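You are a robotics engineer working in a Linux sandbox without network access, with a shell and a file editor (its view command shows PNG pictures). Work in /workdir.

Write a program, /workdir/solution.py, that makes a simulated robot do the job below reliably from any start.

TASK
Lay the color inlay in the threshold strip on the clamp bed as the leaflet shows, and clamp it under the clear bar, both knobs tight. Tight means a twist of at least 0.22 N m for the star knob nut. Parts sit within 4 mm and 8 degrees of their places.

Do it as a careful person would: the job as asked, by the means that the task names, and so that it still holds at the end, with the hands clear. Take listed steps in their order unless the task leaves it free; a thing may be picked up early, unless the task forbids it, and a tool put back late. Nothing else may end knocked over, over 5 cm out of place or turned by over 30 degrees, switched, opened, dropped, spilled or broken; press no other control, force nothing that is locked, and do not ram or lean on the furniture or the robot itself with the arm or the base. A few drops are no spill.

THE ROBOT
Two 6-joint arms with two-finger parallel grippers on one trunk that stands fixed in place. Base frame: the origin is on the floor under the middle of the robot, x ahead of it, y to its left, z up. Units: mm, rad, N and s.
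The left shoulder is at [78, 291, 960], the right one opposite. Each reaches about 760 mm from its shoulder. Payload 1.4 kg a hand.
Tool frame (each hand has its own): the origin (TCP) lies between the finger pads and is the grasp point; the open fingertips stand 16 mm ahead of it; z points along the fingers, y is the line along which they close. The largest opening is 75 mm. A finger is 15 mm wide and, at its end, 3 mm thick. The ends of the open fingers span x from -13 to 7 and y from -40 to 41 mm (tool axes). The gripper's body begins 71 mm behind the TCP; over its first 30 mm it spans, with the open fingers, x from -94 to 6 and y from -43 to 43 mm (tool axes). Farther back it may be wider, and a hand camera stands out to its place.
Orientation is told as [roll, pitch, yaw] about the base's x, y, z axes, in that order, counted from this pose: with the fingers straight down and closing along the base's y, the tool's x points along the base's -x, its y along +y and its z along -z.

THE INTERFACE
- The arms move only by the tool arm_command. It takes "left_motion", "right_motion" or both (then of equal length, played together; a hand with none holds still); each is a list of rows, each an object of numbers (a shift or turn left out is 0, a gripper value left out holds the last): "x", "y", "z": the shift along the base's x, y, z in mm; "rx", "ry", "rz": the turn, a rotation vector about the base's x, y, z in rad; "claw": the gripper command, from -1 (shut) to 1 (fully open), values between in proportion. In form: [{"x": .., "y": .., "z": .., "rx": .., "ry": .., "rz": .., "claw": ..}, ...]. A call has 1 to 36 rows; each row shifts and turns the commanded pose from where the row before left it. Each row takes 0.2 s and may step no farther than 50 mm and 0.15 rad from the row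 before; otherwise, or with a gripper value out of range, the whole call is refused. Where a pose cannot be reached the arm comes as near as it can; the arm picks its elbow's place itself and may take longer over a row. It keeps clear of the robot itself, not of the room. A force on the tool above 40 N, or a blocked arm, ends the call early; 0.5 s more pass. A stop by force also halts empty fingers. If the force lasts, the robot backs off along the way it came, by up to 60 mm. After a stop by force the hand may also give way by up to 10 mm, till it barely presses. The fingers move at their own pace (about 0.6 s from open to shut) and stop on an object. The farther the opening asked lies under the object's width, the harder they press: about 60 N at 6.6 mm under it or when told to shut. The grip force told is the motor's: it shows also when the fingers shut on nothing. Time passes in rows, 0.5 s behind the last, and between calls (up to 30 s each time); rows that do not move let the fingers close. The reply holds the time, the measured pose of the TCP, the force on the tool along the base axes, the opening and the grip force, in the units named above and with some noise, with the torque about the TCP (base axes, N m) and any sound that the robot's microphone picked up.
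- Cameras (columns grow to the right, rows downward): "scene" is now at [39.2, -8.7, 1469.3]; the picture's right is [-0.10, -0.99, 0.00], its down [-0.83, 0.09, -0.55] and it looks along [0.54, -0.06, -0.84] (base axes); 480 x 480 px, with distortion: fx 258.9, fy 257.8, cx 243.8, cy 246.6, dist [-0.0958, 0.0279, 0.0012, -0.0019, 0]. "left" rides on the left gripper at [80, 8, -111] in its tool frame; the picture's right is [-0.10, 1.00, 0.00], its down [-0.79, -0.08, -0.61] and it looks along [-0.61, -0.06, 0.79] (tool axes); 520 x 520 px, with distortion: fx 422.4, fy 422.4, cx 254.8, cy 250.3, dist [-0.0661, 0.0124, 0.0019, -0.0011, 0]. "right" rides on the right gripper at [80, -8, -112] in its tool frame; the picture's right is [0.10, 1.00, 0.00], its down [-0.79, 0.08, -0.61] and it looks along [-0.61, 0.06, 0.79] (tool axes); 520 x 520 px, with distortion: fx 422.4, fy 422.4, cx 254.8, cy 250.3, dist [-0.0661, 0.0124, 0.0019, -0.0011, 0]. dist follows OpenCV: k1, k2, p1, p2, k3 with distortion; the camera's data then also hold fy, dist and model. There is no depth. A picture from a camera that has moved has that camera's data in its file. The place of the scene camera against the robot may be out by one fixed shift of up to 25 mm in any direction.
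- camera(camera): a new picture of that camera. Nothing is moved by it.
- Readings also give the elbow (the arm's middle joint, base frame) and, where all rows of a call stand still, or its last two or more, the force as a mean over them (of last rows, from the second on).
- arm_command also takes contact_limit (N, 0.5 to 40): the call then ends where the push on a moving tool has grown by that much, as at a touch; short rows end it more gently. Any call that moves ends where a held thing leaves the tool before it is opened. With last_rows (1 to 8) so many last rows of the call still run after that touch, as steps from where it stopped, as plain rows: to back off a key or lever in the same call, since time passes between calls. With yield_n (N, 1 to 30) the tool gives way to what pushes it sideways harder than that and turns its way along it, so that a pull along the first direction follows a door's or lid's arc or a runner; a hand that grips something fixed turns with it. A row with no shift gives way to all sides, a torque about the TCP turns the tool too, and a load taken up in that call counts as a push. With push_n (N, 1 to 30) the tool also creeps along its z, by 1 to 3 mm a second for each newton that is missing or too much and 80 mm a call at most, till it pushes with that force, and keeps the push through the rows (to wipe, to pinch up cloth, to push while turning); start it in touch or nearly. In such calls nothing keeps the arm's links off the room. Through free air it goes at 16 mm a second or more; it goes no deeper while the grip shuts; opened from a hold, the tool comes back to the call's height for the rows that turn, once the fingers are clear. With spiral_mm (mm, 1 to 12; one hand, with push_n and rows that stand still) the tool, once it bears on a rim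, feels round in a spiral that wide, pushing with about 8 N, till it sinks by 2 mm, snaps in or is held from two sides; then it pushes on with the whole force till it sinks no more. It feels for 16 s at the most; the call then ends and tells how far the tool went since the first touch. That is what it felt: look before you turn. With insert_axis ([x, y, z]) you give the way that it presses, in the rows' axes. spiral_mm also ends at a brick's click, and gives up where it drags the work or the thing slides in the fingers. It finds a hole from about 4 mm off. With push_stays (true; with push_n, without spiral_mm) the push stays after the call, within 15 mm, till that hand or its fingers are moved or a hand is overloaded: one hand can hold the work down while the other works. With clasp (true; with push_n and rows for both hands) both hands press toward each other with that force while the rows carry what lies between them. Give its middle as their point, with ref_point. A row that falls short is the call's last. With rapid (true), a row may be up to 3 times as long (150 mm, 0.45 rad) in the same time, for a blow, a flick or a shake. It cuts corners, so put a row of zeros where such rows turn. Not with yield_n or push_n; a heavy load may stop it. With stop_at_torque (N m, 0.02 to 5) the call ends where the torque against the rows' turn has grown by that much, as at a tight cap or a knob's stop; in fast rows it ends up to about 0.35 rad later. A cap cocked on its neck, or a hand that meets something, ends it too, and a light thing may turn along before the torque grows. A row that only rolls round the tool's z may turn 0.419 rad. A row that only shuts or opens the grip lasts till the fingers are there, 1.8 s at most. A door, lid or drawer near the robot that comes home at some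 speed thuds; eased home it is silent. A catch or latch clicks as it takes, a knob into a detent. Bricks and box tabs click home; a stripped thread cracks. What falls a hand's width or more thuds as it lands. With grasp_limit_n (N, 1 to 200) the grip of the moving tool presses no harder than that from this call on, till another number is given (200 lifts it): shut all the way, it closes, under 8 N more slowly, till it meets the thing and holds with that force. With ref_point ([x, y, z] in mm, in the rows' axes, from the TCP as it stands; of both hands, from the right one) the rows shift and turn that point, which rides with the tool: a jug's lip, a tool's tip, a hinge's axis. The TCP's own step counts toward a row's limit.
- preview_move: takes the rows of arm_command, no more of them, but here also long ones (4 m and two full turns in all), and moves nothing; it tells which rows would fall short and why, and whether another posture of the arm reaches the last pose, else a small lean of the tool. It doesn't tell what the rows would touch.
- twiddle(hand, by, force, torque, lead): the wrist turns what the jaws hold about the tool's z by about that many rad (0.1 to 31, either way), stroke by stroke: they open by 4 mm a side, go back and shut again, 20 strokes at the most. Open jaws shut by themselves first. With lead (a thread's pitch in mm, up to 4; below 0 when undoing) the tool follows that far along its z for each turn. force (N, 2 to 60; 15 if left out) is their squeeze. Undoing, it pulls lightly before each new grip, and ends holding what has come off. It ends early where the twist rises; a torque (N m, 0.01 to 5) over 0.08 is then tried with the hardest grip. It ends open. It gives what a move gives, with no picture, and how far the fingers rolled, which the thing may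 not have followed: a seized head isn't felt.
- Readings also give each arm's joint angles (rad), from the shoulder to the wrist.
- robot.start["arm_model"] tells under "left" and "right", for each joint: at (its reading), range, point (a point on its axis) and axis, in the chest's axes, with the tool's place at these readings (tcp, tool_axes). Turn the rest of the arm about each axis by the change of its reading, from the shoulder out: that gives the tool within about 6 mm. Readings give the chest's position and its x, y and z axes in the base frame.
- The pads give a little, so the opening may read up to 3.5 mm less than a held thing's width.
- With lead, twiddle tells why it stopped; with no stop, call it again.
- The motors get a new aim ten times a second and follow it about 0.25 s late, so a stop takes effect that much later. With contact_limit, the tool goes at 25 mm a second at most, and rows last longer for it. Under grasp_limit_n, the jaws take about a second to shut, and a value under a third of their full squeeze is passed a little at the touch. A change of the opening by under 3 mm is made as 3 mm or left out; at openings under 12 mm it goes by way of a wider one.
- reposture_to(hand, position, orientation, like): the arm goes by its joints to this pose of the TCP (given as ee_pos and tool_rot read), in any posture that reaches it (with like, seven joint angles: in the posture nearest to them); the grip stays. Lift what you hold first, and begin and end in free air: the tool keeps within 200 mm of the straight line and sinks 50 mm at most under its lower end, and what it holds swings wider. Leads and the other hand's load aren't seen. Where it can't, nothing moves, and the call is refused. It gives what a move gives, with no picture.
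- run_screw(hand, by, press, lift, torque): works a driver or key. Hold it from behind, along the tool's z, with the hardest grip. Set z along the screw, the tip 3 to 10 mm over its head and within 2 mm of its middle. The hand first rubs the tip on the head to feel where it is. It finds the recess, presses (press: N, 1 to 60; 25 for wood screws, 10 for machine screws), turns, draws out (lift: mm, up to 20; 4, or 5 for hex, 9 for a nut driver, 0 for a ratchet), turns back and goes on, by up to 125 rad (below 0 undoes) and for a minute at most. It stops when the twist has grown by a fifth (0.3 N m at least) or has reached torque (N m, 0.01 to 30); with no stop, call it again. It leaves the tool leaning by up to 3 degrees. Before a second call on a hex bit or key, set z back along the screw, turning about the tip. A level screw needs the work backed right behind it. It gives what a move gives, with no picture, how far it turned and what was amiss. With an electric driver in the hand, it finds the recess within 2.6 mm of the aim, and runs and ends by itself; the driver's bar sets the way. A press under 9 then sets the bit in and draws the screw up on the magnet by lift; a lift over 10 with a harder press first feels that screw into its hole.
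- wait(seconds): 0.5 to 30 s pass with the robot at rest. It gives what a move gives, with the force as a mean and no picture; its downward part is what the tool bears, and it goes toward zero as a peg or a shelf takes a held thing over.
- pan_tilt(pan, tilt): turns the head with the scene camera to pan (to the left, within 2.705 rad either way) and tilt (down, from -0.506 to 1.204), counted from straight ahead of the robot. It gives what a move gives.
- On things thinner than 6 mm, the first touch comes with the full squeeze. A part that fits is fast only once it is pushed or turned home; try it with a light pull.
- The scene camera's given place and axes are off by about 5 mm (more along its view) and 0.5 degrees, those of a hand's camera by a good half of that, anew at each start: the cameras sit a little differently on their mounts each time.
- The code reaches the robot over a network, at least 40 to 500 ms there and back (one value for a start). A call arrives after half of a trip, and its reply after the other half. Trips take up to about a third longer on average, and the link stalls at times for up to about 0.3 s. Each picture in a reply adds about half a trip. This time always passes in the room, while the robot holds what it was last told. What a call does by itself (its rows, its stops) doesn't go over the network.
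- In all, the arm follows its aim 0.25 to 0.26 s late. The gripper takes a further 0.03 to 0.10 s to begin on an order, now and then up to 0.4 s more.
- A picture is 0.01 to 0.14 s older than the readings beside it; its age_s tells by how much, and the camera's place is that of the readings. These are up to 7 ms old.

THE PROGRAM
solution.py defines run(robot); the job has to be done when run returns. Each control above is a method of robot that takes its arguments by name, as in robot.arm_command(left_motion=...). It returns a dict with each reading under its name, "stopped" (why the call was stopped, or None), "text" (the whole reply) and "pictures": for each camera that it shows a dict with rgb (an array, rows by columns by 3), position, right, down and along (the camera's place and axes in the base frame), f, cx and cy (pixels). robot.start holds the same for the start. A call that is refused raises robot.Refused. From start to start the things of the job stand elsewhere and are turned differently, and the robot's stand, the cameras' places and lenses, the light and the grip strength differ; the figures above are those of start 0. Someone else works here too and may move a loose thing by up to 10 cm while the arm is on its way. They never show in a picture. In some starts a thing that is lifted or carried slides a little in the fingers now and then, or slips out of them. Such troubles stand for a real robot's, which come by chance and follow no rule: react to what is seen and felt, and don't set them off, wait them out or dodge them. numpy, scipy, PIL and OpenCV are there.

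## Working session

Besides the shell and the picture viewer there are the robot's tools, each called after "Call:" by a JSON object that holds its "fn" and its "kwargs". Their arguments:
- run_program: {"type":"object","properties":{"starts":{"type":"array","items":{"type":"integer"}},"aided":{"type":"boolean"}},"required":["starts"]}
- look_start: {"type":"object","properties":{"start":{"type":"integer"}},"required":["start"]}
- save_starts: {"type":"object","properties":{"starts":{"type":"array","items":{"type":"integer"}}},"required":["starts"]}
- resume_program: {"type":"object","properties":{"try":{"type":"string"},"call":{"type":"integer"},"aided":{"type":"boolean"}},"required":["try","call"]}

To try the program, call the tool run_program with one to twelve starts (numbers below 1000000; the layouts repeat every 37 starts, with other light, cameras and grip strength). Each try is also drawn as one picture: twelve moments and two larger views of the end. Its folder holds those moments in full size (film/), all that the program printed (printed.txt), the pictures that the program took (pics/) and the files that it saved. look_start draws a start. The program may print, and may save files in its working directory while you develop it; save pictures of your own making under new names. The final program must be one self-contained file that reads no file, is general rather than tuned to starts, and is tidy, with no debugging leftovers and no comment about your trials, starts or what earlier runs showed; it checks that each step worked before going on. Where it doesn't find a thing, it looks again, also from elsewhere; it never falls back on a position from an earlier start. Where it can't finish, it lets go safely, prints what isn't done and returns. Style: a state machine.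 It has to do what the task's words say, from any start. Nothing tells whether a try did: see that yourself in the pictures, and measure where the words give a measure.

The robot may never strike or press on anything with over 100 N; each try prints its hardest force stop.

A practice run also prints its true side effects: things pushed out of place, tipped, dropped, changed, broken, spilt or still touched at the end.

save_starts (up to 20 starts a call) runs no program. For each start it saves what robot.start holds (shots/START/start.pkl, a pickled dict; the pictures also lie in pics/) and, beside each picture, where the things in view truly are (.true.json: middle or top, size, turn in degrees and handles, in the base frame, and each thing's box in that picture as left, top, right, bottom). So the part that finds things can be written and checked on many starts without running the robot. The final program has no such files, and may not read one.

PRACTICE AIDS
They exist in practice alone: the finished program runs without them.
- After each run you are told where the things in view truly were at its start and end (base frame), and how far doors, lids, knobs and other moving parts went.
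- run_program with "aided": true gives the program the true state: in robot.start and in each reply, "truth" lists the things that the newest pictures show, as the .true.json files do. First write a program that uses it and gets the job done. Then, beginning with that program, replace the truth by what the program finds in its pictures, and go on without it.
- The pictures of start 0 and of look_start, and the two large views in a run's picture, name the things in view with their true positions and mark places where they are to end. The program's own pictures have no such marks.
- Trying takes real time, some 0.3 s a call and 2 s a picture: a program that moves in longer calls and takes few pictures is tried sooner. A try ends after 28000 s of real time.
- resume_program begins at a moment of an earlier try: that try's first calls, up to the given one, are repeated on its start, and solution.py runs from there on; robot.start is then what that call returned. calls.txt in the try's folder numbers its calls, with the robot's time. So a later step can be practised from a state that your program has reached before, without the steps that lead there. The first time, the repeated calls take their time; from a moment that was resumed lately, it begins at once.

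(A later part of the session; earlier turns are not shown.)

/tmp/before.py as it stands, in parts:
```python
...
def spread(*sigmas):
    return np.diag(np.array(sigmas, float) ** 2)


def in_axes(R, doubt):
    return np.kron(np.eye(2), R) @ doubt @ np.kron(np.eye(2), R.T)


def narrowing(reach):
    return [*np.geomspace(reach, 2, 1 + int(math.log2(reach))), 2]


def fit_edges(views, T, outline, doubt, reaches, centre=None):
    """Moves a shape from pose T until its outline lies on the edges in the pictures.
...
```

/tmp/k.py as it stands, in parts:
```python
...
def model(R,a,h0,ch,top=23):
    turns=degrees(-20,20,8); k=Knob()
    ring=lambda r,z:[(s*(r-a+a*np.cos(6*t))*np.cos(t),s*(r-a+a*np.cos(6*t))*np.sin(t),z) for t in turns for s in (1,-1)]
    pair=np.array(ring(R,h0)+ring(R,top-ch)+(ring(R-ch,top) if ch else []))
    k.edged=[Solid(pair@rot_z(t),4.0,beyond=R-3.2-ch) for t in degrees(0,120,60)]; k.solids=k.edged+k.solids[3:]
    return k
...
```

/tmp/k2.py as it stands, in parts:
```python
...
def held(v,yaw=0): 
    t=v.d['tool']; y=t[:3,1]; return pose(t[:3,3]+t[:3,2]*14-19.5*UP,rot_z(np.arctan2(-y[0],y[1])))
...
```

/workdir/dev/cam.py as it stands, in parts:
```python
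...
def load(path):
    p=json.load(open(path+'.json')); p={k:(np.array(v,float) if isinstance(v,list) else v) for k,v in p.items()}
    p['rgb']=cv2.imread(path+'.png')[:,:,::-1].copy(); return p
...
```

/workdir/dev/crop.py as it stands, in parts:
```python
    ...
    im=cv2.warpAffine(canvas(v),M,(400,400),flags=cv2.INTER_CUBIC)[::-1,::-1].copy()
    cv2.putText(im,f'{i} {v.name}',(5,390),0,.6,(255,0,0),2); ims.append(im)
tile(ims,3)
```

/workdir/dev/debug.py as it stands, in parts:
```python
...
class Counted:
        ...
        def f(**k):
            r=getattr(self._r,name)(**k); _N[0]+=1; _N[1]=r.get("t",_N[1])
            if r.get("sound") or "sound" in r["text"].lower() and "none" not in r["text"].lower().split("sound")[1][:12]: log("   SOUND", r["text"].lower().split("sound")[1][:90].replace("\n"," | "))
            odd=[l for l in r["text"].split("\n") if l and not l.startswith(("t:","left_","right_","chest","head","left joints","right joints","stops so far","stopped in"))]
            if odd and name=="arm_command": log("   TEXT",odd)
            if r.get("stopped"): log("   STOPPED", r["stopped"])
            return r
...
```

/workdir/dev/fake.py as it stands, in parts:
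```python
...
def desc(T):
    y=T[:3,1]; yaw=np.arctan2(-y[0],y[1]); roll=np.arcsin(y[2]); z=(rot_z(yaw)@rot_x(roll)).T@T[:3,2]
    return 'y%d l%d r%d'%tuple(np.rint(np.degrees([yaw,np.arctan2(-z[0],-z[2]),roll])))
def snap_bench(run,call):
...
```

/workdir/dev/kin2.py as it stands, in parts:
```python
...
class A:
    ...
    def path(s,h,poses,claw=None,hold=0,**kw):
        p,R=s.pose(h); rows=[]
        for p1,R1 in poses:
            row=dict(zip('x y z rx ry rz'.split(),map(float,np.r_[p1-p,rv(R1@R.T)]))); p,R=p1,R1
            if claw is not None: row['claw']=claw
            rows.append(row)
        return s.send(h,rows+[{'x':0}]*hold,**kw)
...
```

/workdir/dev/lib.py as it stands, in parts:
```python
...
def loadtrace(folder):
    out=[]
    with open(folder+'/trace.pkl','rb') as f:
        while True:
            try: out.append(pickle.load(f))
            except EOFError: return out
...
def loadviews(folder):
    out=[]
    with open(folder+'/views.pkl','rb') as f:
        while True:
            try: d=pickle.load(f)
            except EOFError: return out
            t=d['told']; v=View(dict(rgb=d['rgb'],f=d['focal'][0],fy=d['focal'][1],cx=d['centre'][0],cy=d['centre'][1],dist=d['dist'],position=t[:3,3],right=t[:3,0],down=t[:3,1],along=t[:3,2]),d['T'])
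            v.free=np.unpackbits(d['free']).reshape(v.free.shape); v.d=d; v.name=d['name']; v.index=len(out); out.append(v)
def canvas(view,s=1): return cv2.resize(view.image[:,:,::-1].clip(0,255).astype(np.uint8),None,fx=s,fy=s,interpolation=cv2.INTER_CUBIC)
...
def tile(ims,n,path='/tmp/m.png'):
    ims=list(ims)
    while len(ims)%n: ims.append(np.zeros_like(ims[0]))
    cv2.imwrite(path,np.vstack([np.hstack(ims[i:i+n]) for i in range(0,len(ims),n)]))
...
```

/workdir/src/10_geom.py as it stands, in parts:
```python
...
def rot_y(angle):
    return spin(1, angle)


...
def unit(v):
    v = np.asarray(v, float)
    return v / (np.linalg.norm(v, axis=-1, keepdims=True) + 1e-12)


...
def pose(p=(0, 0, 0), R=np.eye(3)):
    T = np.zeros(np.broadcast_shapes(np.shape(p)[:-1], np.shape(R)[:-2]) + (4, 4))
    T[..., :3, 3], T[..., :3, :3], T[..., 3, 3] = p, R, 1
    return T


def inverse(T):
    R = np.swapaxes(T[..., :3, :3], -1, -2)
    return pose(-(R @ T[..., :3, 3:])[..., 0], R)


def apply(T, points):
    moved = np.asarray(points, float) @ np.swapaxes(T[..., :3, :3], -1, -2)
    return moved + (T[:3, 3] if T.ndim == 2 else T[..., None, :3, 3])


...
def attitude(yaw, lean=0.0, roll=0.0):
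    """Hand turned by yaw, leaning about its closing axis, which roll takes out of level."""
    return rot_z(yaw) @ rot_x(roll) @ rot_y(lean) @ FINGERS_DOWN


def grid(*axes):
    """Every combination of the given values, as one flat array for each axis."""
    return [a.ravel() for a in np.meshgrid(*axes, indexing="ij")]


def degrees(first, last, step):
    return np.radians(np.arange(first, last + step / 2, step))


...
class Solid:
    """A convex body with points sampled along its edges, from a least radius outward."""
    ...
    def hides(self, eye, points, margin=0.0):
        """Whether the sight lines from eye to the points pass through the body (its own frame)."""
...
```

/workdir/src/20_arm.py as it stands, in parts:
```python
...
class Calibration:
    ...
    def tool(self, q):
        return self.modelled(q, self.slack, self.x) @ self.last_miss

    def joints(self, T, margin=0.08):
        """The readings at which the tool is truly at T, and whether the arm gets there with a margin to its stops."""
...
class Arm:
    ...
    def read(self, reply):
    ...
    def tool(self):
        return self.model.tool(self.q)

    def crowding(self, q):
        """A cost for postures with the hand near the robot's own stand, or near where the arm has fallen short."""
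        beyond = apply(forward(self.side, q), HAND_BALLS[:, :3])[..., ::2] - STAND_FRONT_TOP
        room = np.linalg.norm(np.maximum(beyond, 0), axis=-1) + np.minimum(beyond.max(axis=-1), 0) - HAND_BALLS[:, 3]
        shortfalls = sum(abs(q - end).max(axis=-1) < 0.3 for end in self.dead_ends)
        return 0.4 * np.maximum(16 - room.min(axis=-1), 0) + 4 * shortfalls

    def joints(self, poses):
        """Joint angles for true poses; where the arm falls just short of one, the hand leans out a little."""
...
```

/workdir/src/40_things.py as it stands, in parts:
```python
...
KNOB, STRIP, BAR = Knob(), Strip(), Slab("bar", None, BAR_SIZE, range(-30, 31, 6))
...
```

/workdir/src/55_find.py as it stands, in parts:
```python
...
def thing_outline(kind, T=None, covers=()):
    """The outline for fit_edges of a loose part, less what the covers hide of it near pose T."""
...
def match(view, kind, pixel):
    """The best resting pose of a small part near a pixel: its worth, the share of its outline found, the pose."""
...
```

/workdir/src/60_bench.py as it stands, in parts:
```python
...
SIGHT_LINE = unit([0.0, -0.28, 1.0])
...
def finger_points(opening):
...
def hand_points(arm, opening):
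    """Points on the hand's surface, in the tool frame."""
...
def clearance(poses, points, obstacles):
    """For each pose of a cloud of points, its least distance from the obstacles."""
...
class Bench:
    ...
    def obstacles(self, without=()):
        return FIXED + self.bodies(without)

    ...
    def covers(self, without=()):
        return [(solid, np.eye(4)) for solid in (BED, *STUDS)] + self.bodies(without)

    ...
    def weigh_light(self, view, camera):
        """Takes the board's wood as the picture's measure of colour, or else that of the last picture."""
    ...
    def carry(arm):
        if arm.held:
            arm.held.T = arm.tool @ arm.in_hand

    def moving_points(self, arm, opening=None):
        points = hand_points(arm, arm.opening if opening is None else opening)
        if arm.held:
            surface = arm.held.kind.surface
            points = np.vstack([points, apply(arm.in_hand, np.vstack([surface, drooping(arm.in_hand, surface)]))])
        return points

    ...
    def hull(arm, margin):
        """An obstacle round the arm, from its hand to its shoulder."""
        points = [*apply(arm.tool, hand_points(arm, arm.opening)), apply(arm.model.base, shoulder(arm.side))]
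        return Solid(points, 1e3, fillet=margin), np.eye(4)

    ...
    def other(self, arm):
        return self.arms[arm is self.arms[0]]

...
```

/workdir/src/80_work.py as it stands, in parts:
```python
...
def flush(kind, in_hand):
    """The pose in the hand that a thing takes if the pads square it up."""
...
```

View /tmp/m1.png

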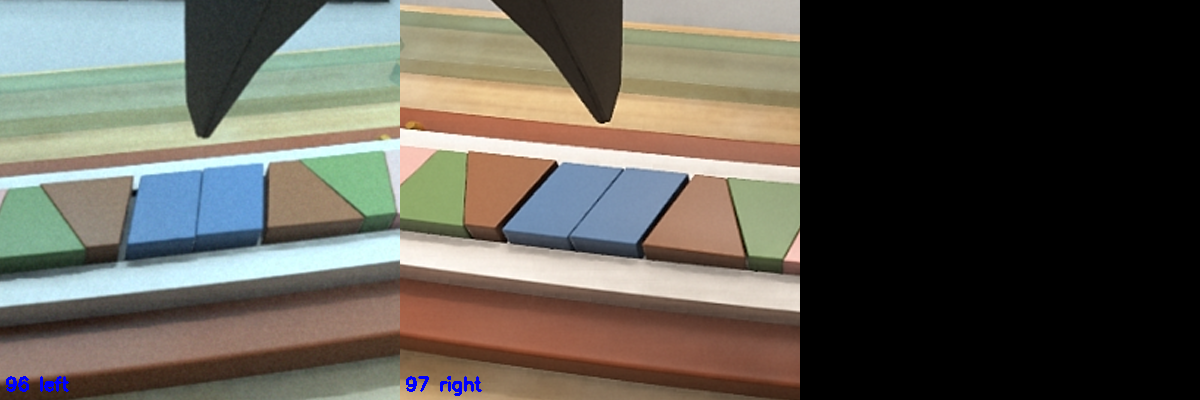

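```bash
cd /workdir && cat > /tmp/t.py <<'E'
exec(open('/workdir/dev/lib.py').read())
tr=loadtrace('runs/046_start39')
for d in tr:
    if 586<=d['call']<=596: print(d['call'],d['name'],d['tool'][:3,3],'F',d['F'],'q',np.round(d['q'],2).tolist(),'lag',(d['aim']-d['q'])*1000)
E
python3 /tmp/t.py; sed -n '588,594p' runs/046_start39/calls.txt | cut -c1-200; echo; awk '/STATE FIND \(.bar/{p=1} /STATE FIND \(.knob/{p=0} p' runs/046_start62/dbg.txt | grep -vE "^     (move|press)|way [0-9]|STATE (CHOOSE|FIND)" | cut -c1-170 | head -120
```

```text
586 left [183.6  91.8   6. ] F [-0.6  7.2  0.1] q [0.25, 1.24, 0.98, 0.21, 1.71, 1.75] lag [  53.1   12.   -34.   -23.7 -101.6    8.7]
586 right [ 187.9 -246.6    8.7] F [ 1.6 -6.4  0.6] q [0.08, 1.18, 1.08, 0.18, 1.61, 1.59] lag [  53.    -3.9    1.8    4.2 -105.5   -3.8]
587 left [178.6  91.7  18. ] F [ 1.4  6.5 -2.3] q [0.25, 1.2, 0.99, 0.26, 1.72, 1.75] lag [  52.1  -11.9  -37.8  -22.8 -111.4    6.9]
587 right [ 181.3 -246.2   20.9] F [ 0.2 -6.3 -1.3] q [0.08, 1.14, 1.08, 0.25, 1.62, 1.59] lag [  51.3  -27.1    4.5  -17.  -115.3   -6.8]
588 left [179.9  91.3  99.7] F [ 1.9  5.7 -1. ] q [0.25, 1.08, 0.9, 0.47, 1.72, 1.75] lag [  51.7   -6.   -42.6  -25.  -114.3    7.5]
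588 right [ 182.1 -246.4  101.8] F [ 0.8 -7.  -0.7] q [0.08, 1.01, 1.0, 0.46, 1.62, 1.59] lag [  51.2  -20.   -10.4   -5.1 -117.3   -7.2]
589 left [ 13.3 130.2 105.3] F [ 1.1  6.4 -2.1] q [0.24, 0.51, 1.79, 0.36, 1.67, 1.77] lag [  36.6   -3.4  -32.2  -27.2 -119.2    5.8]
589 right [  16.6 -209.4  109.4] F [ 0.5 -5.4 -0.3] q [0.21, 0.5, 1.76, 0.41, 1.67, 1.71] lag [  38.1  -14.1   -5.   -26.  -123.9   -1.1]
590 left [-148.6  172.   111. ] F [ 3.7  4.3 -1.8] q [0.21, 0.04, 2.3, 0.51, 1.63, 1.76] lag [  19.4    0.1  -19.3  -26.8 -129.9   -2. ]
590 right [-146.7 -170.6  111.3] F [ 0.1 -4.2 -1.9] q [0.43, 0.13, 2.19, 0.56, 1.67, 1.94] lag [  27.5  -17.5  -11.1  -49.5 -111.1   -1. ]
591 left [-148.9  172.3   25.2] F [-0.2  6.2  3. ] q [0.21, 0.3, 2.45, 0.11, 1.63, 1.76] lag [  19.4   12.3  -18.6  -42.9 -127.3   -2.5]
591 right [-146.1 -170.8   27.4] F [-0.5 -7.7  2.8] q [0.43, 0.36, 2.32, 0.21, 1.67, 1.95] lag [  25.    -5.1   -3.3  -74.8 -111.8   -7. ]
592 left [-146.5  177.7   24.8] F [0.6 0.5 0.4] q [0.19, 0.3, 2.45, 0.09, 1.63, 1.74] lag [-21.6   3.4 -12.9  10.  -12.6 -11.1]
592 right [-146.9 -175.5   25.9] F [-0.2  0.   0.1] q [0.42, 0.35, 2.34, 0.2, 1.68, 1.92] lag [-21.2 -11.   13.    5.6  -8.  -17.7]
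593 left [-146.5  177.6   24.9] F [-0.5  0.4 -0.9] q [0.19, 0.3, 2.45, 0.09, 1.63, 1.74] lag [-0.7  0.3  0.3 -0.6 -0.2 -0.7]
594 left [-141.3  175.4   26.6] F [-0.4  0.6  0.9] q [0.19, 0.31, 2.44, 0.1, 1.62, 1.75] lag [-1.2  2.7 -2.6  2.9  4.4 -2.4]
595 left [-140.1  175.3   27.1] F [-0.1  0.   0.3] q [0.19, 0.31, 2.44, 0.09, 1.62, 1.75] lag [-0.9  3.8 -4.  10.2  4.3 -2. ]
596 left [-140.1  175.3   27. ] F [-0.6  0.2 -0.2] q [0.19, 0.31, 2.44, 0.09, 1.62, 1.75] lag [-0.9  3.4 -4.1 10.7  4.3 -2. ]
588 1236.7 s arm_command
589 1241.8 s arm_command
590 1246.9 s arm_command
591 1250.2 s arm_command
592 1252.5 s arm_command
593 1253.6 s arm_command
594 1254.9 s arm_command

STATE FETCH ('bar', 0) call 434 t=958 cpu=65 rss=227
clasp 1.56 [-123.3   45.     3.3] 12.1 ['y0 l0 r-5', 'y180 l0 r5']
STATE TAKE ('bar', 0) call 434 t=958 cpu=69 rss=227
plan bar right 0.28 y-90 l12 r0 [100.4  -0.5  24.1] 46.0
look 85 right (0.87, 58) at [98.2  2.4 70.8] moved [ 0.1  0.1  0.3  0.  -0.   0. ]
plan bar right 0.29 y-90 l12 r0 [100.3  -0.6  23.9] 46.0
  at grip [-0.  -0.9  0.1 -0.1  0.1 -0.1]
  closed 33.5 [-0.  -0.9  0.1 -0.1  0.1 -0.1]
look 86 right (1.0, 40) at [95.9 -3.3 51.4] moved [-0.1 -0.1 -0.6 -0.   0.  -0. ]
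  held 1.0 61 moved [ 0.3 -0.2 -1.  -0.  -0.  -0. ] opening 33.5
  laying cost 0.04
STATE LAY ('bar', 0) call 444 t=987 cpu=74 rss=227
look 87 right (1.0, 95) at [  2.1   5.2 101.8] moved [ 0.1  0.2 -0.1  0.1  0.   0.1]
look 88 left (0.98, 446) at [ -2.  220.5 140.6] moved [-0.5  0.4 -0.9  0.   0.1  0.1]
  held 0.74 234 moved [-62.3   0.2 -12.4  -0.    0.4   0. ] opening 33.5
look 89 right (0.96, 100) at [  0.4 -59.7  88.4] moved [ 0.3  1.  -0.4  0.2 -0.   0. ]
look 90 left (0.97, 460) at [ -2.  220.3 140.7] moved [-0.2  0.  -0.4  0.   0.1  0.1]
  held 0.75 235 moved [ 0.6 -0.2 -0.2  0.   0.2  0.1] opening 33.5
  over [ 0.4  2.  24.8  0.2  0.   0.1]
  ends [ 153.7    0.2   19.1 -146.3   -0.8   13.1]
look 91 right (0.92, 97) at [  1.1 -62.9  90.2] moved [ 0.3  0.7 -0.4  0.1 -0.   0.1]
look 92 left (0.97, 466) at [ -2.  220.1 140.6] moved [-0.2 -0.1 -0.3 -0.   0.   0. ]
  held 0.76 239 moved [-1.4  0.2 -0.3  0.   0.2 -0.1] opening 33.5
  over [ 1.  -0.1 26.1 -0.6 -0.3  0.3]
  ends [ 151.4    0.1   19.4 -148.6   -0.7   17.1]
look 93 right (0.98, 102) at [  2.  -62.4  89.3] moved [ 0.8 -0.2 -0.5  0.1 -0.1 -0. ]
look 94 left (0.96, 459) at [ -2.  220.  140.5] moved [-0.1 -0.3 -0.3 -0.   0.   0. ]
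  held 0.73 229 moved [ 1.1 -0.3  0.4 -0.   0.2  0.2] opening 33.5
  over [ 2.6 -0.6 25.3 -0.5 -0.3 -0.3]
  ends [ 148.4    0.6   18.8 -151.6   -0.9   15.4]
look 95 right (0.99, 99) at [ -0.8 -64.6  87.2] moved [ 0.5  0.6 -0.3  0.1 -0.   0.1]
look 96 left (0.96, 451) at [ -2.  219.8 140.5] moved [-0.1 -0.4 -0.3 -0.   0.  -0. ]
  held 0.74 236 moved [ 2.2  0.2  0.7  0.   0.1 -0.1] opening 33.5
  over [-1.1 -5.  23.1 -0.5 -0.   0.5]
  ends [ 154.7   -0.3   18.7 -145.3   -0.7   15.2]
look 97 right (0.96, 100) at [  2.6 -60.   86.6] moved [ 0.6  0.3 -0.4  0.1 -0.1 -0. ]
look 98 left (0.98, 465) at [ -2.1 219.6 140.4] moved [-0.2 -0.5 -0.3 -0.   0.  -0. ]
  held 0.76 238 moved [ 2.2 -0.3  0.  -0.  -0.1  0.2] opening 33.5
  over [ 3.1 -2.4 23.2 -0.1  0.  -0.2]
  ends [ 151.8    1.9   18.7 -148.2    1.4   15.1]
look 99 right (0.93, 94) at [ -1.9 -59.   87.6] moved [ 0.4  0.2 -0.3  0.1 -0.  -0. ]
look 100 left (0.98, 454) at [ -2.1 219.4 140.4] moved [-0.2 -0.6 -0.3 -0.   0.  -0.1]
  held 0.75 237 moved [ 3.1  0.1  1.   0.1  0.2 -0.1] opening 33.5
  over [-2.  -4.8 23.5 -0.6 -0.1  0.4]
  ends [ 150.7   -2.9   18.1 -149.3   -4.    16.2]
look 101 right (0.99, 103) at [ -0.2 -49.6  88.1] moved [ 0.5 -0.  -0.1  0.1 -0.   0. ]
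look 102 left (0.96, 454) at [ -2.1 219.3 140.3] moved [-0.1 -0.6 -0.3 -0.   0.  -0.1]
  held 0.71 223 moved [-0.2  0.3  0.   0.   0.2 -0.2] opening 33.5
  over [-0.   5.1 24.4 -0.4 -0.1 -0. ]
  ends [ 145.4   -0.4   18.3 -154.6   -1.8   15.5]
look 103 right (0.98, 102) at [ -0.4 -59.4  90.1] moved [ 0.5  0.3 -0.3  0.1 -0.   0.1]
look 104 left (0.96, 451) at [ -2.1 219.2 140.3] moved [-0.1 -0.7 -0.3 -0.   0.  -0.1]
  held 0.76 240 moved [ 0.3 -0.2  1.7  0.   1.   0.2] opening 33.5
  over [-0.3 -5.2 25.  -1.2 -0.3  0.2]
  ends [ 157.6   -0.2   18.9 -142.4   -0.7   16.8]
SETBACK the bar does not go down in its place
STATE RECOVER ('bar', 0) call 504 t=1100 cpu=79 rss=227
stage 0.04 y90 l9 r0 [-122.2 -189.6   22.8] 0.0
look 105 right (0.95, 36) at [-121.6 -188.6   52.9] moved [-0.4 -0.5  0.4 -0.   0.1 -0.1]
look 106 right (0.95, 38) at [-122.6 -189.8   65.8] moved [-0.3 -0.5  0.2 -0.   0.  -0. ]
STATE INSPECT ('bar', 0) call 518 t=1130 cpu=80 rss=227
look 107 right (0.97, 258) at [ -7.9  55.3 138.6] moved [-0.5 -0.8  0.  -0.1  0.1 -0. ]
  inlay 0.95 550 [-0.7  0.2  0.2  0.  -0.1  0. ]
  lies 0.89 33 ratio 1.5 slide 0.53
  lies 1.0 34 ratio 0.91 slide 0.02
  lies 1.0 34 ratio 0.83 slide -0.27
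  lies 0.92 35 ratio 0.89 slide -0.35
  lies 0.98 41 ratio 0.43 slide 2.27
  lies 0.89 33 ratio 1.5 slide 0.53
look 108 left (0.95, 268) at [-20.7 110.2 137. ] moved [-0.4 -0.2 -0.   0.   0.  -0.1]
  inlay 0.98 468 [-0.7  0.4  0.2  0.  -0.1 -0. ]
  lies 1.0 41 ratio 0.94 slide 0.39
look 109 right (0.95, 280) at [ -7.5 -63.  136.6] moved [-0.2  0.1 -0.   0.   0.  -0. ]
  inlay 0.96 572 [-0.8  0.2  0.3  0.  -0.1  0. ]
  lies 0.97 36 ratio 0.82 slide 0.67
  lies 1.0 34 ratio 1.06 slide 0.27
  lies 1.0 34 ratio 0.94 slide -0.06
  lies 0.97 37 ratio 0.78 slide -0.29
  lies 1.0 38 ratio 0.79 slide 1.12
STATE FETCH ('bar', 0) call 526 t=1162 cpu=84 rss=227
STATE TAKE ('bar', 0) call 526 t=1162 cpu=87 rss=227
plan bar right 0.02 y90 l0 r0 [-123.4 -136.4   23. ] 46.0
look 110 right (0.93, 83) at [-125.8 -137.2   70.5] moved [-0.5 -0.5  0.4 -0.1  0.1  0. ]
plan bar right 0.03 y90 l0 r0 [-123.4 -136.4   22.9] 46.0
  at grip [ 0.7  1.3 -0.3  0.1 -0.2  0. ]
  closed 33.5 [ 0.6  1.6 -0.2  0.1 -0.2  0.1]
look 111 right (0.9, 73) at [-121.4 -132.8   57.2] moved [-0.2 -0.3  0.2 -0.   0.1  0. ]
  held 1.0 71 moved [ 0.  -0.7 -0.3 -0.   0.   0.1] opening 33.5
  laying cost 0.0
STATE LAY ('bar', 0) call 537 t=1192 cpu=93 rss=227
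look 112 right (1.0, 102) at [-1.2  2.1 93.7] moved [-0.5  0.2  0.1  0.1  0.1  0.1]
look 113 left (0.97, 146) at [ 15.1 193.9 159.3] moved [ 0.2 -0.7  0.8 -0.1 -0.   0. ]
  held 0.95 100 moved [57.4  0.4 -2.6 -0.   0.   0.1] opening 33.5
   TEXT ['right hand out of reach, approached as far as the arm can: row 12 (row 12: the arm would meet the other arm; short by 4.0 mm and 0.0 rad)']
SETBACK a move was cut short
STATE RECOVER ('bar', 0) call 542 t=1207 cpu=95 rss=227
   TEXT ['right hand out of reach, approached as far as the arm can: row 7 (row 7: the arm would meet the other arm; short by 3.0 mm and 0.0 rad)']
SETBACK a move was cut short
STATE RECOVER ('bar', 0) call 545 t=1212 cpu=95 rss=227
   TEXT ['right hand out of reach, approached as far as the arm can: row 1 (row 1: the arm would meet the other arm; short by 4.0 mm and 0.0 rad)']
SETBACK a move was cut short
STATE RECOVER ('bar', 0) call 548 t=1215 cpu=95 rss=227
   TEXT ['right hand out of reach, approached as far as the arm can: row 4 (row 4: the arm would meet the other arm; short by 4.0 mm and 0.0 rad)']
SETBACK a move was cut short
STATE RECOVER ('bar', 0) call 551 t=1219 cpu=95 rss=227
stage 0.02 y90 l0 r0 [-121.7  -77.2   19.9] 0.0
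look 114 right (0.92, 73) at [-119.1  -78.3   57.3] moved [-0.4 -0.4  0.2 -0.   0.1 -0.1]
look 115 right (0.94, 81) at [-119.8  -77.7   75.6] moved [-0.4 -0.5  0.3 -0.   0.1 -0. ]
STATE INSPECT ('bar', 0) call 565 t=1249 cpu=96 rss=227
look 116 right (0.95, 252) at [ -3.3  58.7 147.1] moved [ 0.1  0.4  0.1 -0.  -0.   0.1]
  inlay 0.95 510 [-0.6  0.1  0.2  0.  -0.1  0. ]
  lies 0.95 35 ratio 1.36 slide 0.47
  lies 1.0 34 ratio 0.86 slide 0.01
  lies 1.0 34 ratio 0.83 slide -0.29
  lies 0.95 36 ratio 0.77 slide -0.41
  lies 1.0 42 ratio 0.36 slide 2.3
  lies 0.95 35 ratio 1.36 slide 0.47
look 117 left (0.96, 275) at [-18.4 105.4 136.9] moved [-0.2  0.2 -0.1 -0.   0.  -0. ]
  inlay 0.98 474 [-0.7  0.4  0.2  0.  -0.1 -0. ]
  lies 1.0 40 ratio 0.96 slide 0.39
```

```bash
cd /workdir && cat > /tmp/t.py <<'E'
exec(open('/workdir/dev/lib.py').read())
V=loadviews('runs/046_start62')
ims=[]
for i in (86,87,88,89,90,113):
    v=V[i]; im=canvas(v)[::-1,::-1].copy(); cv2.putText(im,f'{i} {v.name}',(5,510),0,.6,(255,0,0),2); ims.append(im)
tile(ims,3)
E
python3 /tmp/t.py; sed -n 1,40p dev/fake.py | cut -c1-220
```

```text
exec(open('/workdir/dev/lib.py').read())
QUIET[0]=True
_v=loadviews('/workdir/runs/009_start0'); MOUNTS={x.name:x.d['mount'] for x in _v[1:]}
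KN={'star':KNOB,'grooved':STRIP,'clear':BAR,**{p.colour:p for p in PIECES}}
def fake_bench(s):
    class R: start=pickle.load(open(f'/workdir/shots/{s}/start.pkl','rb'))
    b=Bench(R)
    for a in b.arms: a.mount=MOUNTS[a.name]; a.model=Calibration(a.side,inverse(pose([*BEDS[s],752])))
    for t in truth(s):
        n=t['name'].split()[0]
        if n not in KN: continue
        k=KN[n]; th=[x for x in b.all_of(k) if x.T is None][0]
        yaw=np.radians(t['yaw']+(180 if n in('brown','green','black') else 0))
        if t['tilt']<60: T,_=lyings(k,t['p']*[1,1,0],[0],[yaw],degrees(3,46,1))
        else: T,_=lyings(k,t['p']*[1,1,0],range(1,len(k.rests)),yaw+degrees(-30,30,3),[])
        sc=np.array([abs(np.degrees(tilt(x))-t['tilt'])+abs(apply(x,k.middle)[2]-t['p'][2]) for x in T])
        th.T=T[sc.argmin()]
    return b
def desc(T):
    y=T[:3,1]; yaw=np.arctan2(-y[0],y[1]); roll=np.arcsin(y[2]); z=(rot_z(yaw)@rot_x(roll)).T@T[:3,2]
    return 'y%d l%d r%d'%tuple(np.rint(np.degrees([yaw,np.arctan2(-z[0],-z[2]),roll])))
def snap_bench(run,call):
    s=int(run.split('start')[1]); b=fake_bench(s%37 if s%37<20 else 0)
    with open(f'/workdir/runs/{run}/snaps.pkl','rb') as f:
        while True:
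            n,d=pickle.load(f)
            if n==call: break
    b.bed_redness,b.light=d["red"],d.get("light") or {k:(w,w@TINT-0.02,240.) for k,w in d["wood"].items()}
    for t,x in zip(b.things,d["things"]): t.__dict__.update(x)
    for a,x in zip(b.arms,d["arms"]):
        a.model.__dict__.update(x["model"]); a.lag.__dict__.update(x["lag"]); a.__dict__.update(x["own"]); a.held=None if x["held"] is None else b.things[x["held"]]
    return b
```

View /tmp/m.png

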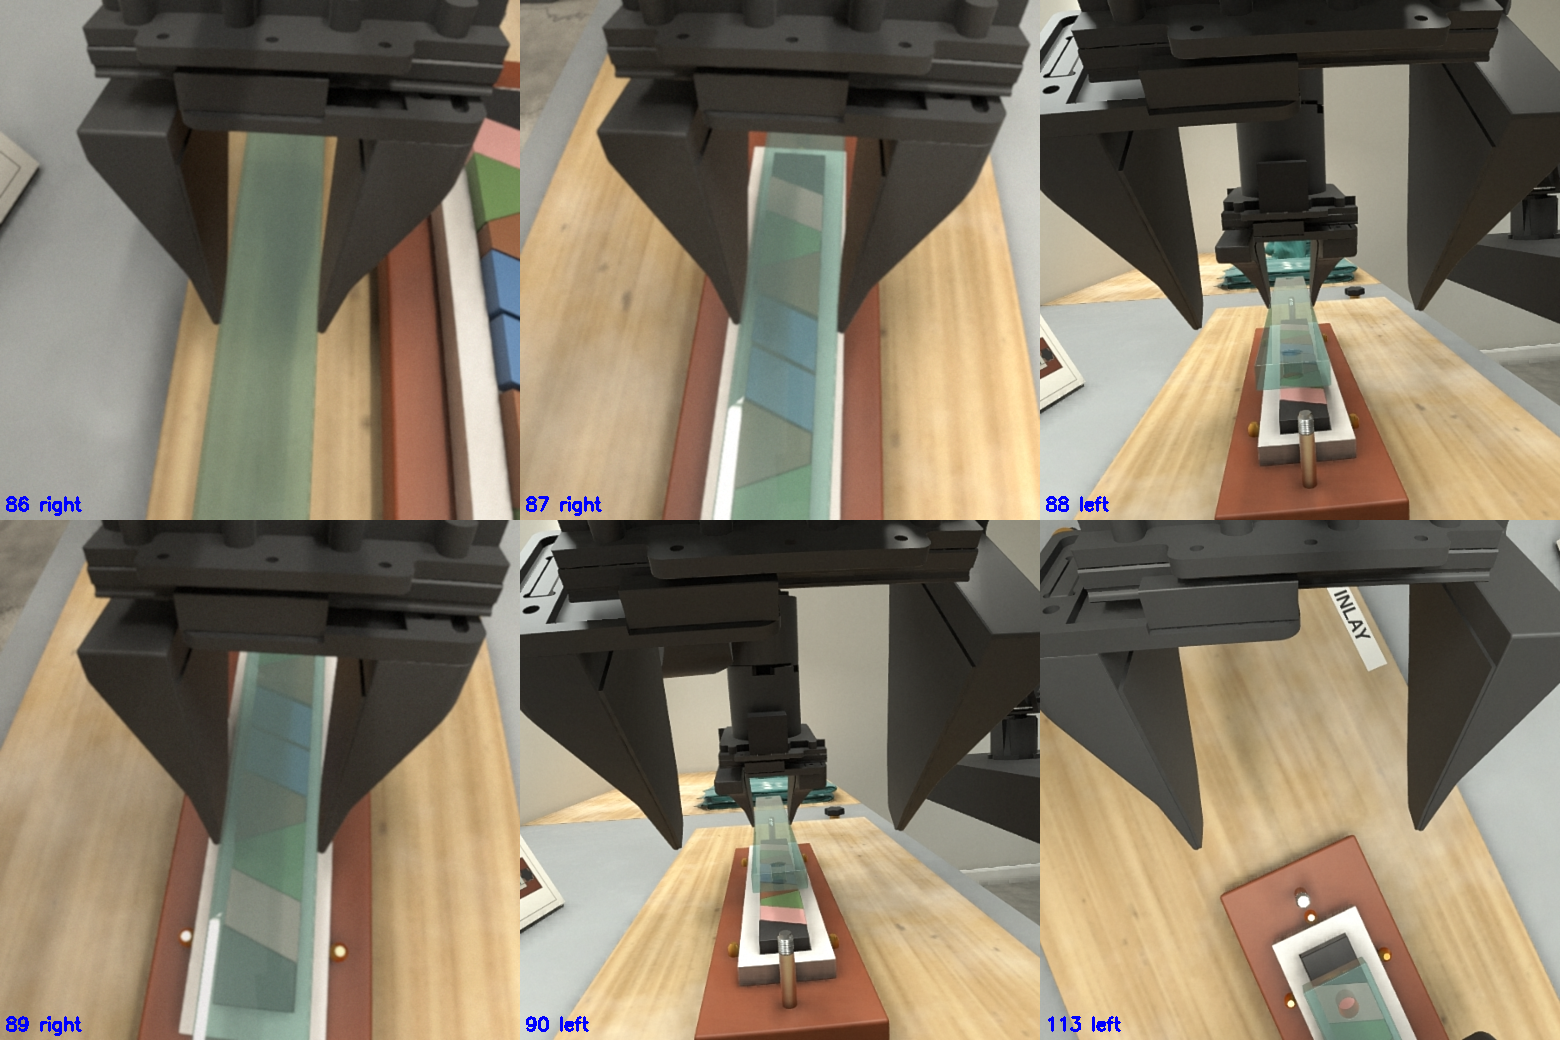

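```bash
cd /workdir && cat > dev/t_slid.py <<'E'
exec(open('/workdir/dev/fake.py').read())
import re,os
out=[]
for run in sys.argv[2:]:
    run=os.path.basename(run); L=open(f'/workdir/runs/{run}/dbg.txt').read().split('\n'); V=None
    for i,l in enumerate(L):
        m=re.match(r"STATE LAY \('(bar|strip)', 0\) call (\d+)",l)
        if not m: continue
        idx=[]
        for l2 in L[i+1:]:
            if l2.startswith('look'): idx.append(int(l2.split()[1]))
            elif l2.startswith(('  held','STATE')): break
        if not l2.startswith('  held'): continue
        V=V or loadviews(f'/workdir/runs/{run}'); b=snap_bench(run,int(m[2])); arm=[a for a in b.arms if a.held][0]; thing=arm.held; kind=thing.kind
        views=[V[k] for k in idx]; tool=views[0].d['tool']; thing.T=tool@arm.in_hand
        for v in views: b.weigh_light(v,v.name)
        slid=[arm.in_hand@pose((s,0,0)) for s in range(-72,73,8)]
        dipped=[arm.in_hand@inverse(g)@pose(R=rot_y(d))@g for d in np.radians((-9,-6,-3,3,6,9)) for g in [pose(-inverse(arm.in_hand)[:3,3]*(1,0,0))]]
        doubt=in_axes(tool[:3,:3],spread(2.5,1.5,2,.02/3,.01,.01)); covers=b.covers([thing])
        fits=[fit_edges(views,T,thing_outline(kind,T,covers),doubt,r) for T in tool@np.array([arm.in_hand,*slid,*dipped,flush(kind,arm.in_hand)]) for r in ((3,2,2),narrowing(10))]
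        rows=[(f.count,f.share,*apply(inverse(thing.T),f.T[:3,3])) for f in fits]
        slant=np.degrees(np.arccos(unit(views[-1].T[:3,3]-apply(thing.T,(168*np.sign(arm.side*thing.T[1,0]),0,6)))[2]))
        out.append((run,m[1],idx,slant,np.array(rows)))
pickle.dump(out,open(sys.argv[1],'wb'))
E
(python3 dev/t_slid.py /tmp/s1.pkl runs/046_* &  python3 dev/t_slid.py /tmp/s2.pkl runs/044_*; wait) 2>&1 | tail -5
cat > /tmp/t.py <<'E'
import pickle,numpy as np
np.set_printoptions(precision=2,suppress=True,linewidth=200)
for run,k,idx,slant,R in pickle.load(open('/tmp/s1.pkl','rb'))+pickle.load(open('/tmp/s2.pkl','rb')):
    s=''
    for p in (1,3,5):
        w=R[:,0]*R[:,1]**p; a=R[w.argmax()]; far=abs(R[:,2]-a[2])>10
        s+=' | %3d %.2f x%4.0f z%3.0f r%.2f'%(a[0],a[1],a[2],a[4],w[far].max()/w.max())
    print(run,k[:3],len(idx),'%2.0f'%slant,s)
E
python3 /tmp/t.py
```

```text
046_start158 str 2 46  | 310 0.88 x   0 z  1 r0.76 | 310 0.88 x   0 z  1 r0.54 | 310 0.88 x   0 z  1 r0.39
046_start158 bar 2 40  | 149 0.96 x   0 z  1 r0.82 | 149 0.96 x   0 z  1 r0.70 | 149 0.96 x   0 z  1 r0.61
046_start38 str 2 51  | 382 0.85 x   0 z -1 r0.75 | 382 0.85 x   0 z -1 r0.57 | 382 0.85 x   0 z -1 r0.43
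046_start38 bar 2  5  | 127 0.96 x   1 z -1 r0.80 | 127 0.96 x   1 z -1 r0.70 | 127 0.96 x   1 z -1 r0.61
046_start39 str 2  2  | 160 1.00 x  -2 z  0 r0.74 | 160 1.00 x  -2 z  0 r0.51 | 160 1.00 x  -2 z  0 r0.38
046_start39 bar 2  5  | 119 0.96 x  -1 z -0 r0.83 | 119 0.96 x  -1 z -0 r0.81 | 119 0.96 x  -1 z -0 r0.78
046_start40 str 2  3  | 167 0.77 x  -1 z  2 r0.79 | 167 0.77 x  -1 z  2 r0.60 | 167 0.77 x  -1 z  2 r0.45
046_start40 bar 2  4  | 114 0.92 x   3 z  1 r0.84 | 114 0.92 x   3 z  1 r0.79 | 114 0.92 x   3 z  1 r0.77
046_start43 str 2 66  | 311 0.65 x   2 z -1 r0.89 | 311 0.65 x   2 z -1 r0.75 | 311 0.65 x   2 z -1 r0.64
046_start43 bar 2 47  | 162 0.97 x  -2 z -0 r0.84 | 162 0.97 x  -2 z -0 r0.72 | 162 0.97 x  -2 z -0 r0.62
046_start48 str 2  3  | 151 0.82 x   1 z -0 r0.93 | 151 0.82 x   1 z -0 r0.82 | 151 0.82 x   1 z -0 r0.71
046_start48 bar 2  6  | 117 0.88 x  -1 z  0 r0.80 | 117 0.88 x  -1 z  0 r0.71 | 117 0.88 x  -1 z  0 r0.63
046_start51 str 2 33  | 385 0.87 x   1 z -0 r0.79 | 385 0.87 x   1 z -0 r0.65 | 383 0.87 x   1 z -0 r0.53
046_start51 bar 2  5  | 163 0.98 x   0 z -1 r0.84 | 163 0.98 x   0 z -1 r0.74 | 163 0.98 x   0 z -1 r0.66
046_start52 str 2  3  | 134 0.97 x  -1 z  0 r0.68 | 134 0.97 x  -1 z  0 r0.43 | 134 0.97 x  -1 z  0 r0.27
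046_start52 bar 2  5  | 120 0.98 x   0 z -0 r0.81 | 120 0.98 x   0 z -0 r0.74 | 120 0.98 x   0 z -0 r0.69
046_start53 str 2  6  | 127 0.95 x  -0 z -0 r0.76 | 127 0.95 x  -0 z -0 r0.58 | 127 0.95 x  -0 z -0 r0.46
046_start53 bar 2 52  | 180 0.80 x   1 z -0 r0.83 | 180 0.80 x   1 z -0 r0.67 | 180 0.80 x   1 z -0 r0.55
046_start54 str 2  3  | 197 0.87 x   0 z -0 r0.77 | 194 0.87 x   0 z -0 r0.61 | 194 0.87 x   0 z -0 r0.48
046_start54 bar 2  5  | 118 0.98 x   1 z -1 r0.74 | 118 0.98 x   1 z -1 r0.60 | 118 0.98 x   1 z -1 r0.49
046_start55 str 2 43  | 346 0.87 x  -1 z  0 r0.83 | 344 0.87 x  -2 z -0 r0.68 | 344 0.87 x  -2 z -0 r0.56
046_start55 bar 2 42  | 113 0.71 x  -1 z  1 r0.84 | 112 0.71 x  -1 z  0 r0.63 | 112 0.71 x  -1 z  0 r0.49
046_start55 bar 2  4  | 141 0.98 x   0 z  0 r0.76 | 141 0.98 x   0 z  0 r0.71 | 141 0.98 x   0 z  0 r0.65
046_start62 str 2 42  | 372 0.81 x  -0 z  0 r0.81 | 372 0.81 x  -0 z  0 r0.65 | 372 0.81 x  -0 z  0 r0.53
046_start62 bar 2 69  | 234 0.74 x -64 z -1 r0.97 | 234 0.74 x -64 z -1 r0.95 | 234 0.74 x -64 z -1 r0.93
046_start62 bar 2  4  | 100 0.95 x  57 z  2 r0.91 | 100 0.95 x  57 z  2 r0.69 | 100 0.95 x  57 z  2 r0.53
046_start62 bar 2  4  | 158 0.97 x  -1 z  0 r0.83 | 158 0.97 x  -1 z  0 r0.78 | 158 0.97 x  -1 z  0 r0.74
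044_start121 str 2 45  | 368 0.91 x  -1 z  1 r0.80 | 368 0.91 x  -1 z  1 r0.67 | 368 0.91 x  -1 z  1 r0.57
044_start121 bar 2 39  | 148 0.93 x   2 z -1 r0.82 | 148 0.93 x   2 z -1 r0.70 | 148 0.93 x   2 z -1 r0.61
044_start20 str 2 52  | 460 0.84 x   1 z  0 r0.86 | 460 0.84 x   1 z  0 r0.74 | 460 0.84 x   1 z  0 r0.65
044_start20 bar 2 50  | 169 0.82 x   1 z -0 r0.85 | 169 0.82 x   1 z -0 r0.76 | 169 0.82 x   1 z -0 r0.69
044_start21 str 2 42  | 323 0.83 x   3 z -0 r0.85 | 323 0.83 x   3 z -0 r0.73 | 323 0.83 x   3 z -0 r0.62
044_start21 bar 2  4  | 154 0.95 x  -2 z  0 r0.81 | 154 0.95 x  -2 z  0 r0.70 | 154 0.95 x  -2 z  0 r0.62
044_start22 str 2 33  | 384 0.89 x   1 z -0 r0.78 | 382 0.89 x   1 z -0 r0.59 | 382 0.89 x   1 z -0 r0.46
044_start22 bar 2  4  | 165 0.99 x  -1 z -1 r0.88 | 165 0.99 x  -1 z -1 r0.86 | 165 0.99 x  -1 z -1 r0.85
044_start23 str 2 33  | 406 0.83 x  -0 z  0 r0.87 | 402 0.84 x  -2 z  0 r0.77 | 402 0.84 x  -2 z  0 r0.67
044_start23 bar 2 43  | 152 0.99 x  -4 z -0 r0.80 | 152 0.99 x  -4 z -0 r0.68 | 152 0.99 x  -4 z -0 r0.58
044_start24 str 2  2  | 133 0.96 x  -1 z  1 r0.71 | 133 0.96 x  -1 z  1 r0.47 | 133 0.96 x  -1 z  1 r0.31
044_start24 bar 2  5  | 116 0.95 x   3 z  0 r0.89 | 116 0.95 x   3 z  0 r0.95 | 100 0.98 x -27 z  0 r1.00
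044_start25 str 2 42  | 330 0.82 x   3 z  0 r0.90 | 330 0.82 x   3 z  0 r0.81 | 330 0.82 x   3 z  0 r0.72
044_start26 str 2 42  | 327 0.81 x  -1 z  0 r0.82 | 326 0.81 x   1 z  0 r0.67 | 326 0.81 x   1 z  0 r0.54
044_start26 bar 2  4  | 143 0.95 x   1 z -4 r0.78 | 143 0.95 x   1 z -4 r0.68 | 143 0.95 x   1 z -4 r0.59
044_start74 str 2  6  | 165 0.85 x  -1 z  2 r0.79 | 165 0.85 x  -1 z  2 r0.59 | 165 0.85 x  -1 z  2 r0.45
044_start74 bar 2 52  | 183 0.92 x  -1 z -0 r0.83 | 183 0.92 x  -1 z -0 r0.73 | 183 0.92 x  -1 z -0 r0.64
044_start81 str 2  6  | 156 0.84 x  -2 z  1 r0.77 | 156 0.84 x  -2 z  1 r0.55 | 156 0.84 x  -2 z  1 r0.40
044_start81 bar 2 52  | 168 0.96 x   1 z -0 r0.85 | 168 0.96 x   1 z -0 r0.76 | 168 0.96 x   1 z -0 r0.67
044_start84 str 2 67  | 299 0.77 x  -0 z -0 r0.88 | 299 0.77 x  -0 z -0 r0.68 | 299 0.77 x  -0 z -0 r0.54
044_start84 bar 2 39  | 159 0.95 x   2 z -0 r0.80 | 159 0.95 x   2 z -0 r0.63 | 159 0.95 x   2 z -0 r0.52
044_start86 str 2  5  | 151 0.90 x  -2 z  0 r0.83 | 151 0.90 x  -2 z  0 r0.64 | 146 0.91 x  -2 z -1 r0.48
044_start86 bar 2  6  | 112 0.92 x  -1 z -6 r0.88 | 112 0.92 x  -1 z -6 r0.91 | 112 0.92 x  -1 z -6 r0.94
```

```bash
cd /workdir && cat > /tmp/t.py <<'E'
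exec(open('/workdir/dev/fake.py').read())
import re
for run,kindname in (('046_start62','bar'),('046_start43','strip'),('044_start84','strip')):
    L=open(f'/workdir/runs/{run}/dbg.txt').read().split('\n')
    i,m=next((i,m) for i,l in enumerate(L) if (m:=re.match(r"STATE LAY \('%s', 0\) call (\d+)"%kindname,l)))
    k=next(int(l.split()[1]) for l in L[i:] if l.startswith('look'))
    V=loadviews(f'/workdir/runs/{run}'); b=snap_bench(run,int(m[1])); busy=[a for a in b.arms if a.held][0]; busy.q=V[k].d['q']; b.carry(busy); arm=b.other(busy)
    kind=busy.held.kind; point=np.array([0,busy.side*(kind.size[0]/2-18),75. if kind is BAR else 43])
    print(run,busy.name,desc(busy.tool),busy.tool[:3,3],'base',busy.model.base[:3,3])
    for away in (220,300,380,460):
        yaws, leans = grid(degrees(-180, 170, 10), degrees(-45, 30, 7.5))
        R = attitude(yaws, leans); sight = R @ arm.mount[:3, :3] @ SIGHT_LINE
        eyes = point - away * sight; poses = pose(eyes - R @ arm.mount[:3, 3], R)
        q, usable = arm.model.joints(poses)
        hand = apply(busy.tool, hand_points(busy, busy.opening)[len(finger_points(0)):])
        vis= ~Solid(hand, 1e3).hides(point, eyes, 15)
        room=clearance(poses,b.moving_points(arm),b.obstacles()+[b.hull(busy,45)])
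        sl=np.degrees(np.arccos(-sight[:,2])); ok=usable&vis&(room>25)
        print('  ',away,usable.sum(),(usable&vis).sum(),ok.sum(),'slants',sorted(set(np.rint(sl[ok]).astype(int).tolist())),'crowd',arm.crowding(q)[ok].min() if ok.any() else None, 'best room for slant<53', room[usable&vis&(sl<53)].max(initial=-99))
E
python3 /tmp/t.py
```

```text
046_start62 right y89 l10 r-1 [  1.2   6.1 101.1] base [-423.9   78.8 -755.7]
   220 166 134 1 slants [67] crowd 0.0 best room for slant<53 3.997190385238241
   300 94 87 23 slants [8, 52, 59, 67] crowd 0.0 best room for slant<53 47.9148851716393
   380 52 52 40 slants [8, 37, 44, 52, 59, 67] crowd 0.0 best room for slant<53 60.0
   460 25 25 25 slants [44, 52, 59, 67] crowd 0.0 best room for slant<53 60.0
046_start43 left y90 l35 r0 [ -1.   20.  103.3] base [-573.8  -28.7 -757.7]
   220 61 61 13 slants [59, 67] crowd 0.0 best room for slant<53 24.257538558583338
   300 57 57 36 slants [2, 8, 37, 44, 52, 59, 67] crowd 0.0 best room for slant<53 60.0
   380 48 48 40 slants [37, 44, 52, 59, 67] crowd 0.0 best room for slant<53 60.0
   460 35 35 35 slants [44, 52, 59, 67] crowd 0.0 best room for slant<53 60.0
044_start84 right y-90 l35 r1 [ -1.2 -17.6 104.2] base [-558.1   13.8 -758.8]
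   220 69 69 14 slants [52, 60, 67] crowd 0.0 best room for slant<53 25.102873984066918
   300 62 62 37 slants [2, 8, 37, 45, 52, 60, 67] crowd 0.0 best room for slant<53 60.0
   380 50 50 42 slants [37, 45, 52, 60, 67] crowd 0.0 best room for slant<53 60.0
   460 37 37 36 slants [45, 52, 60, 67] crowd 0.0 best room for slant<53 60.0
```

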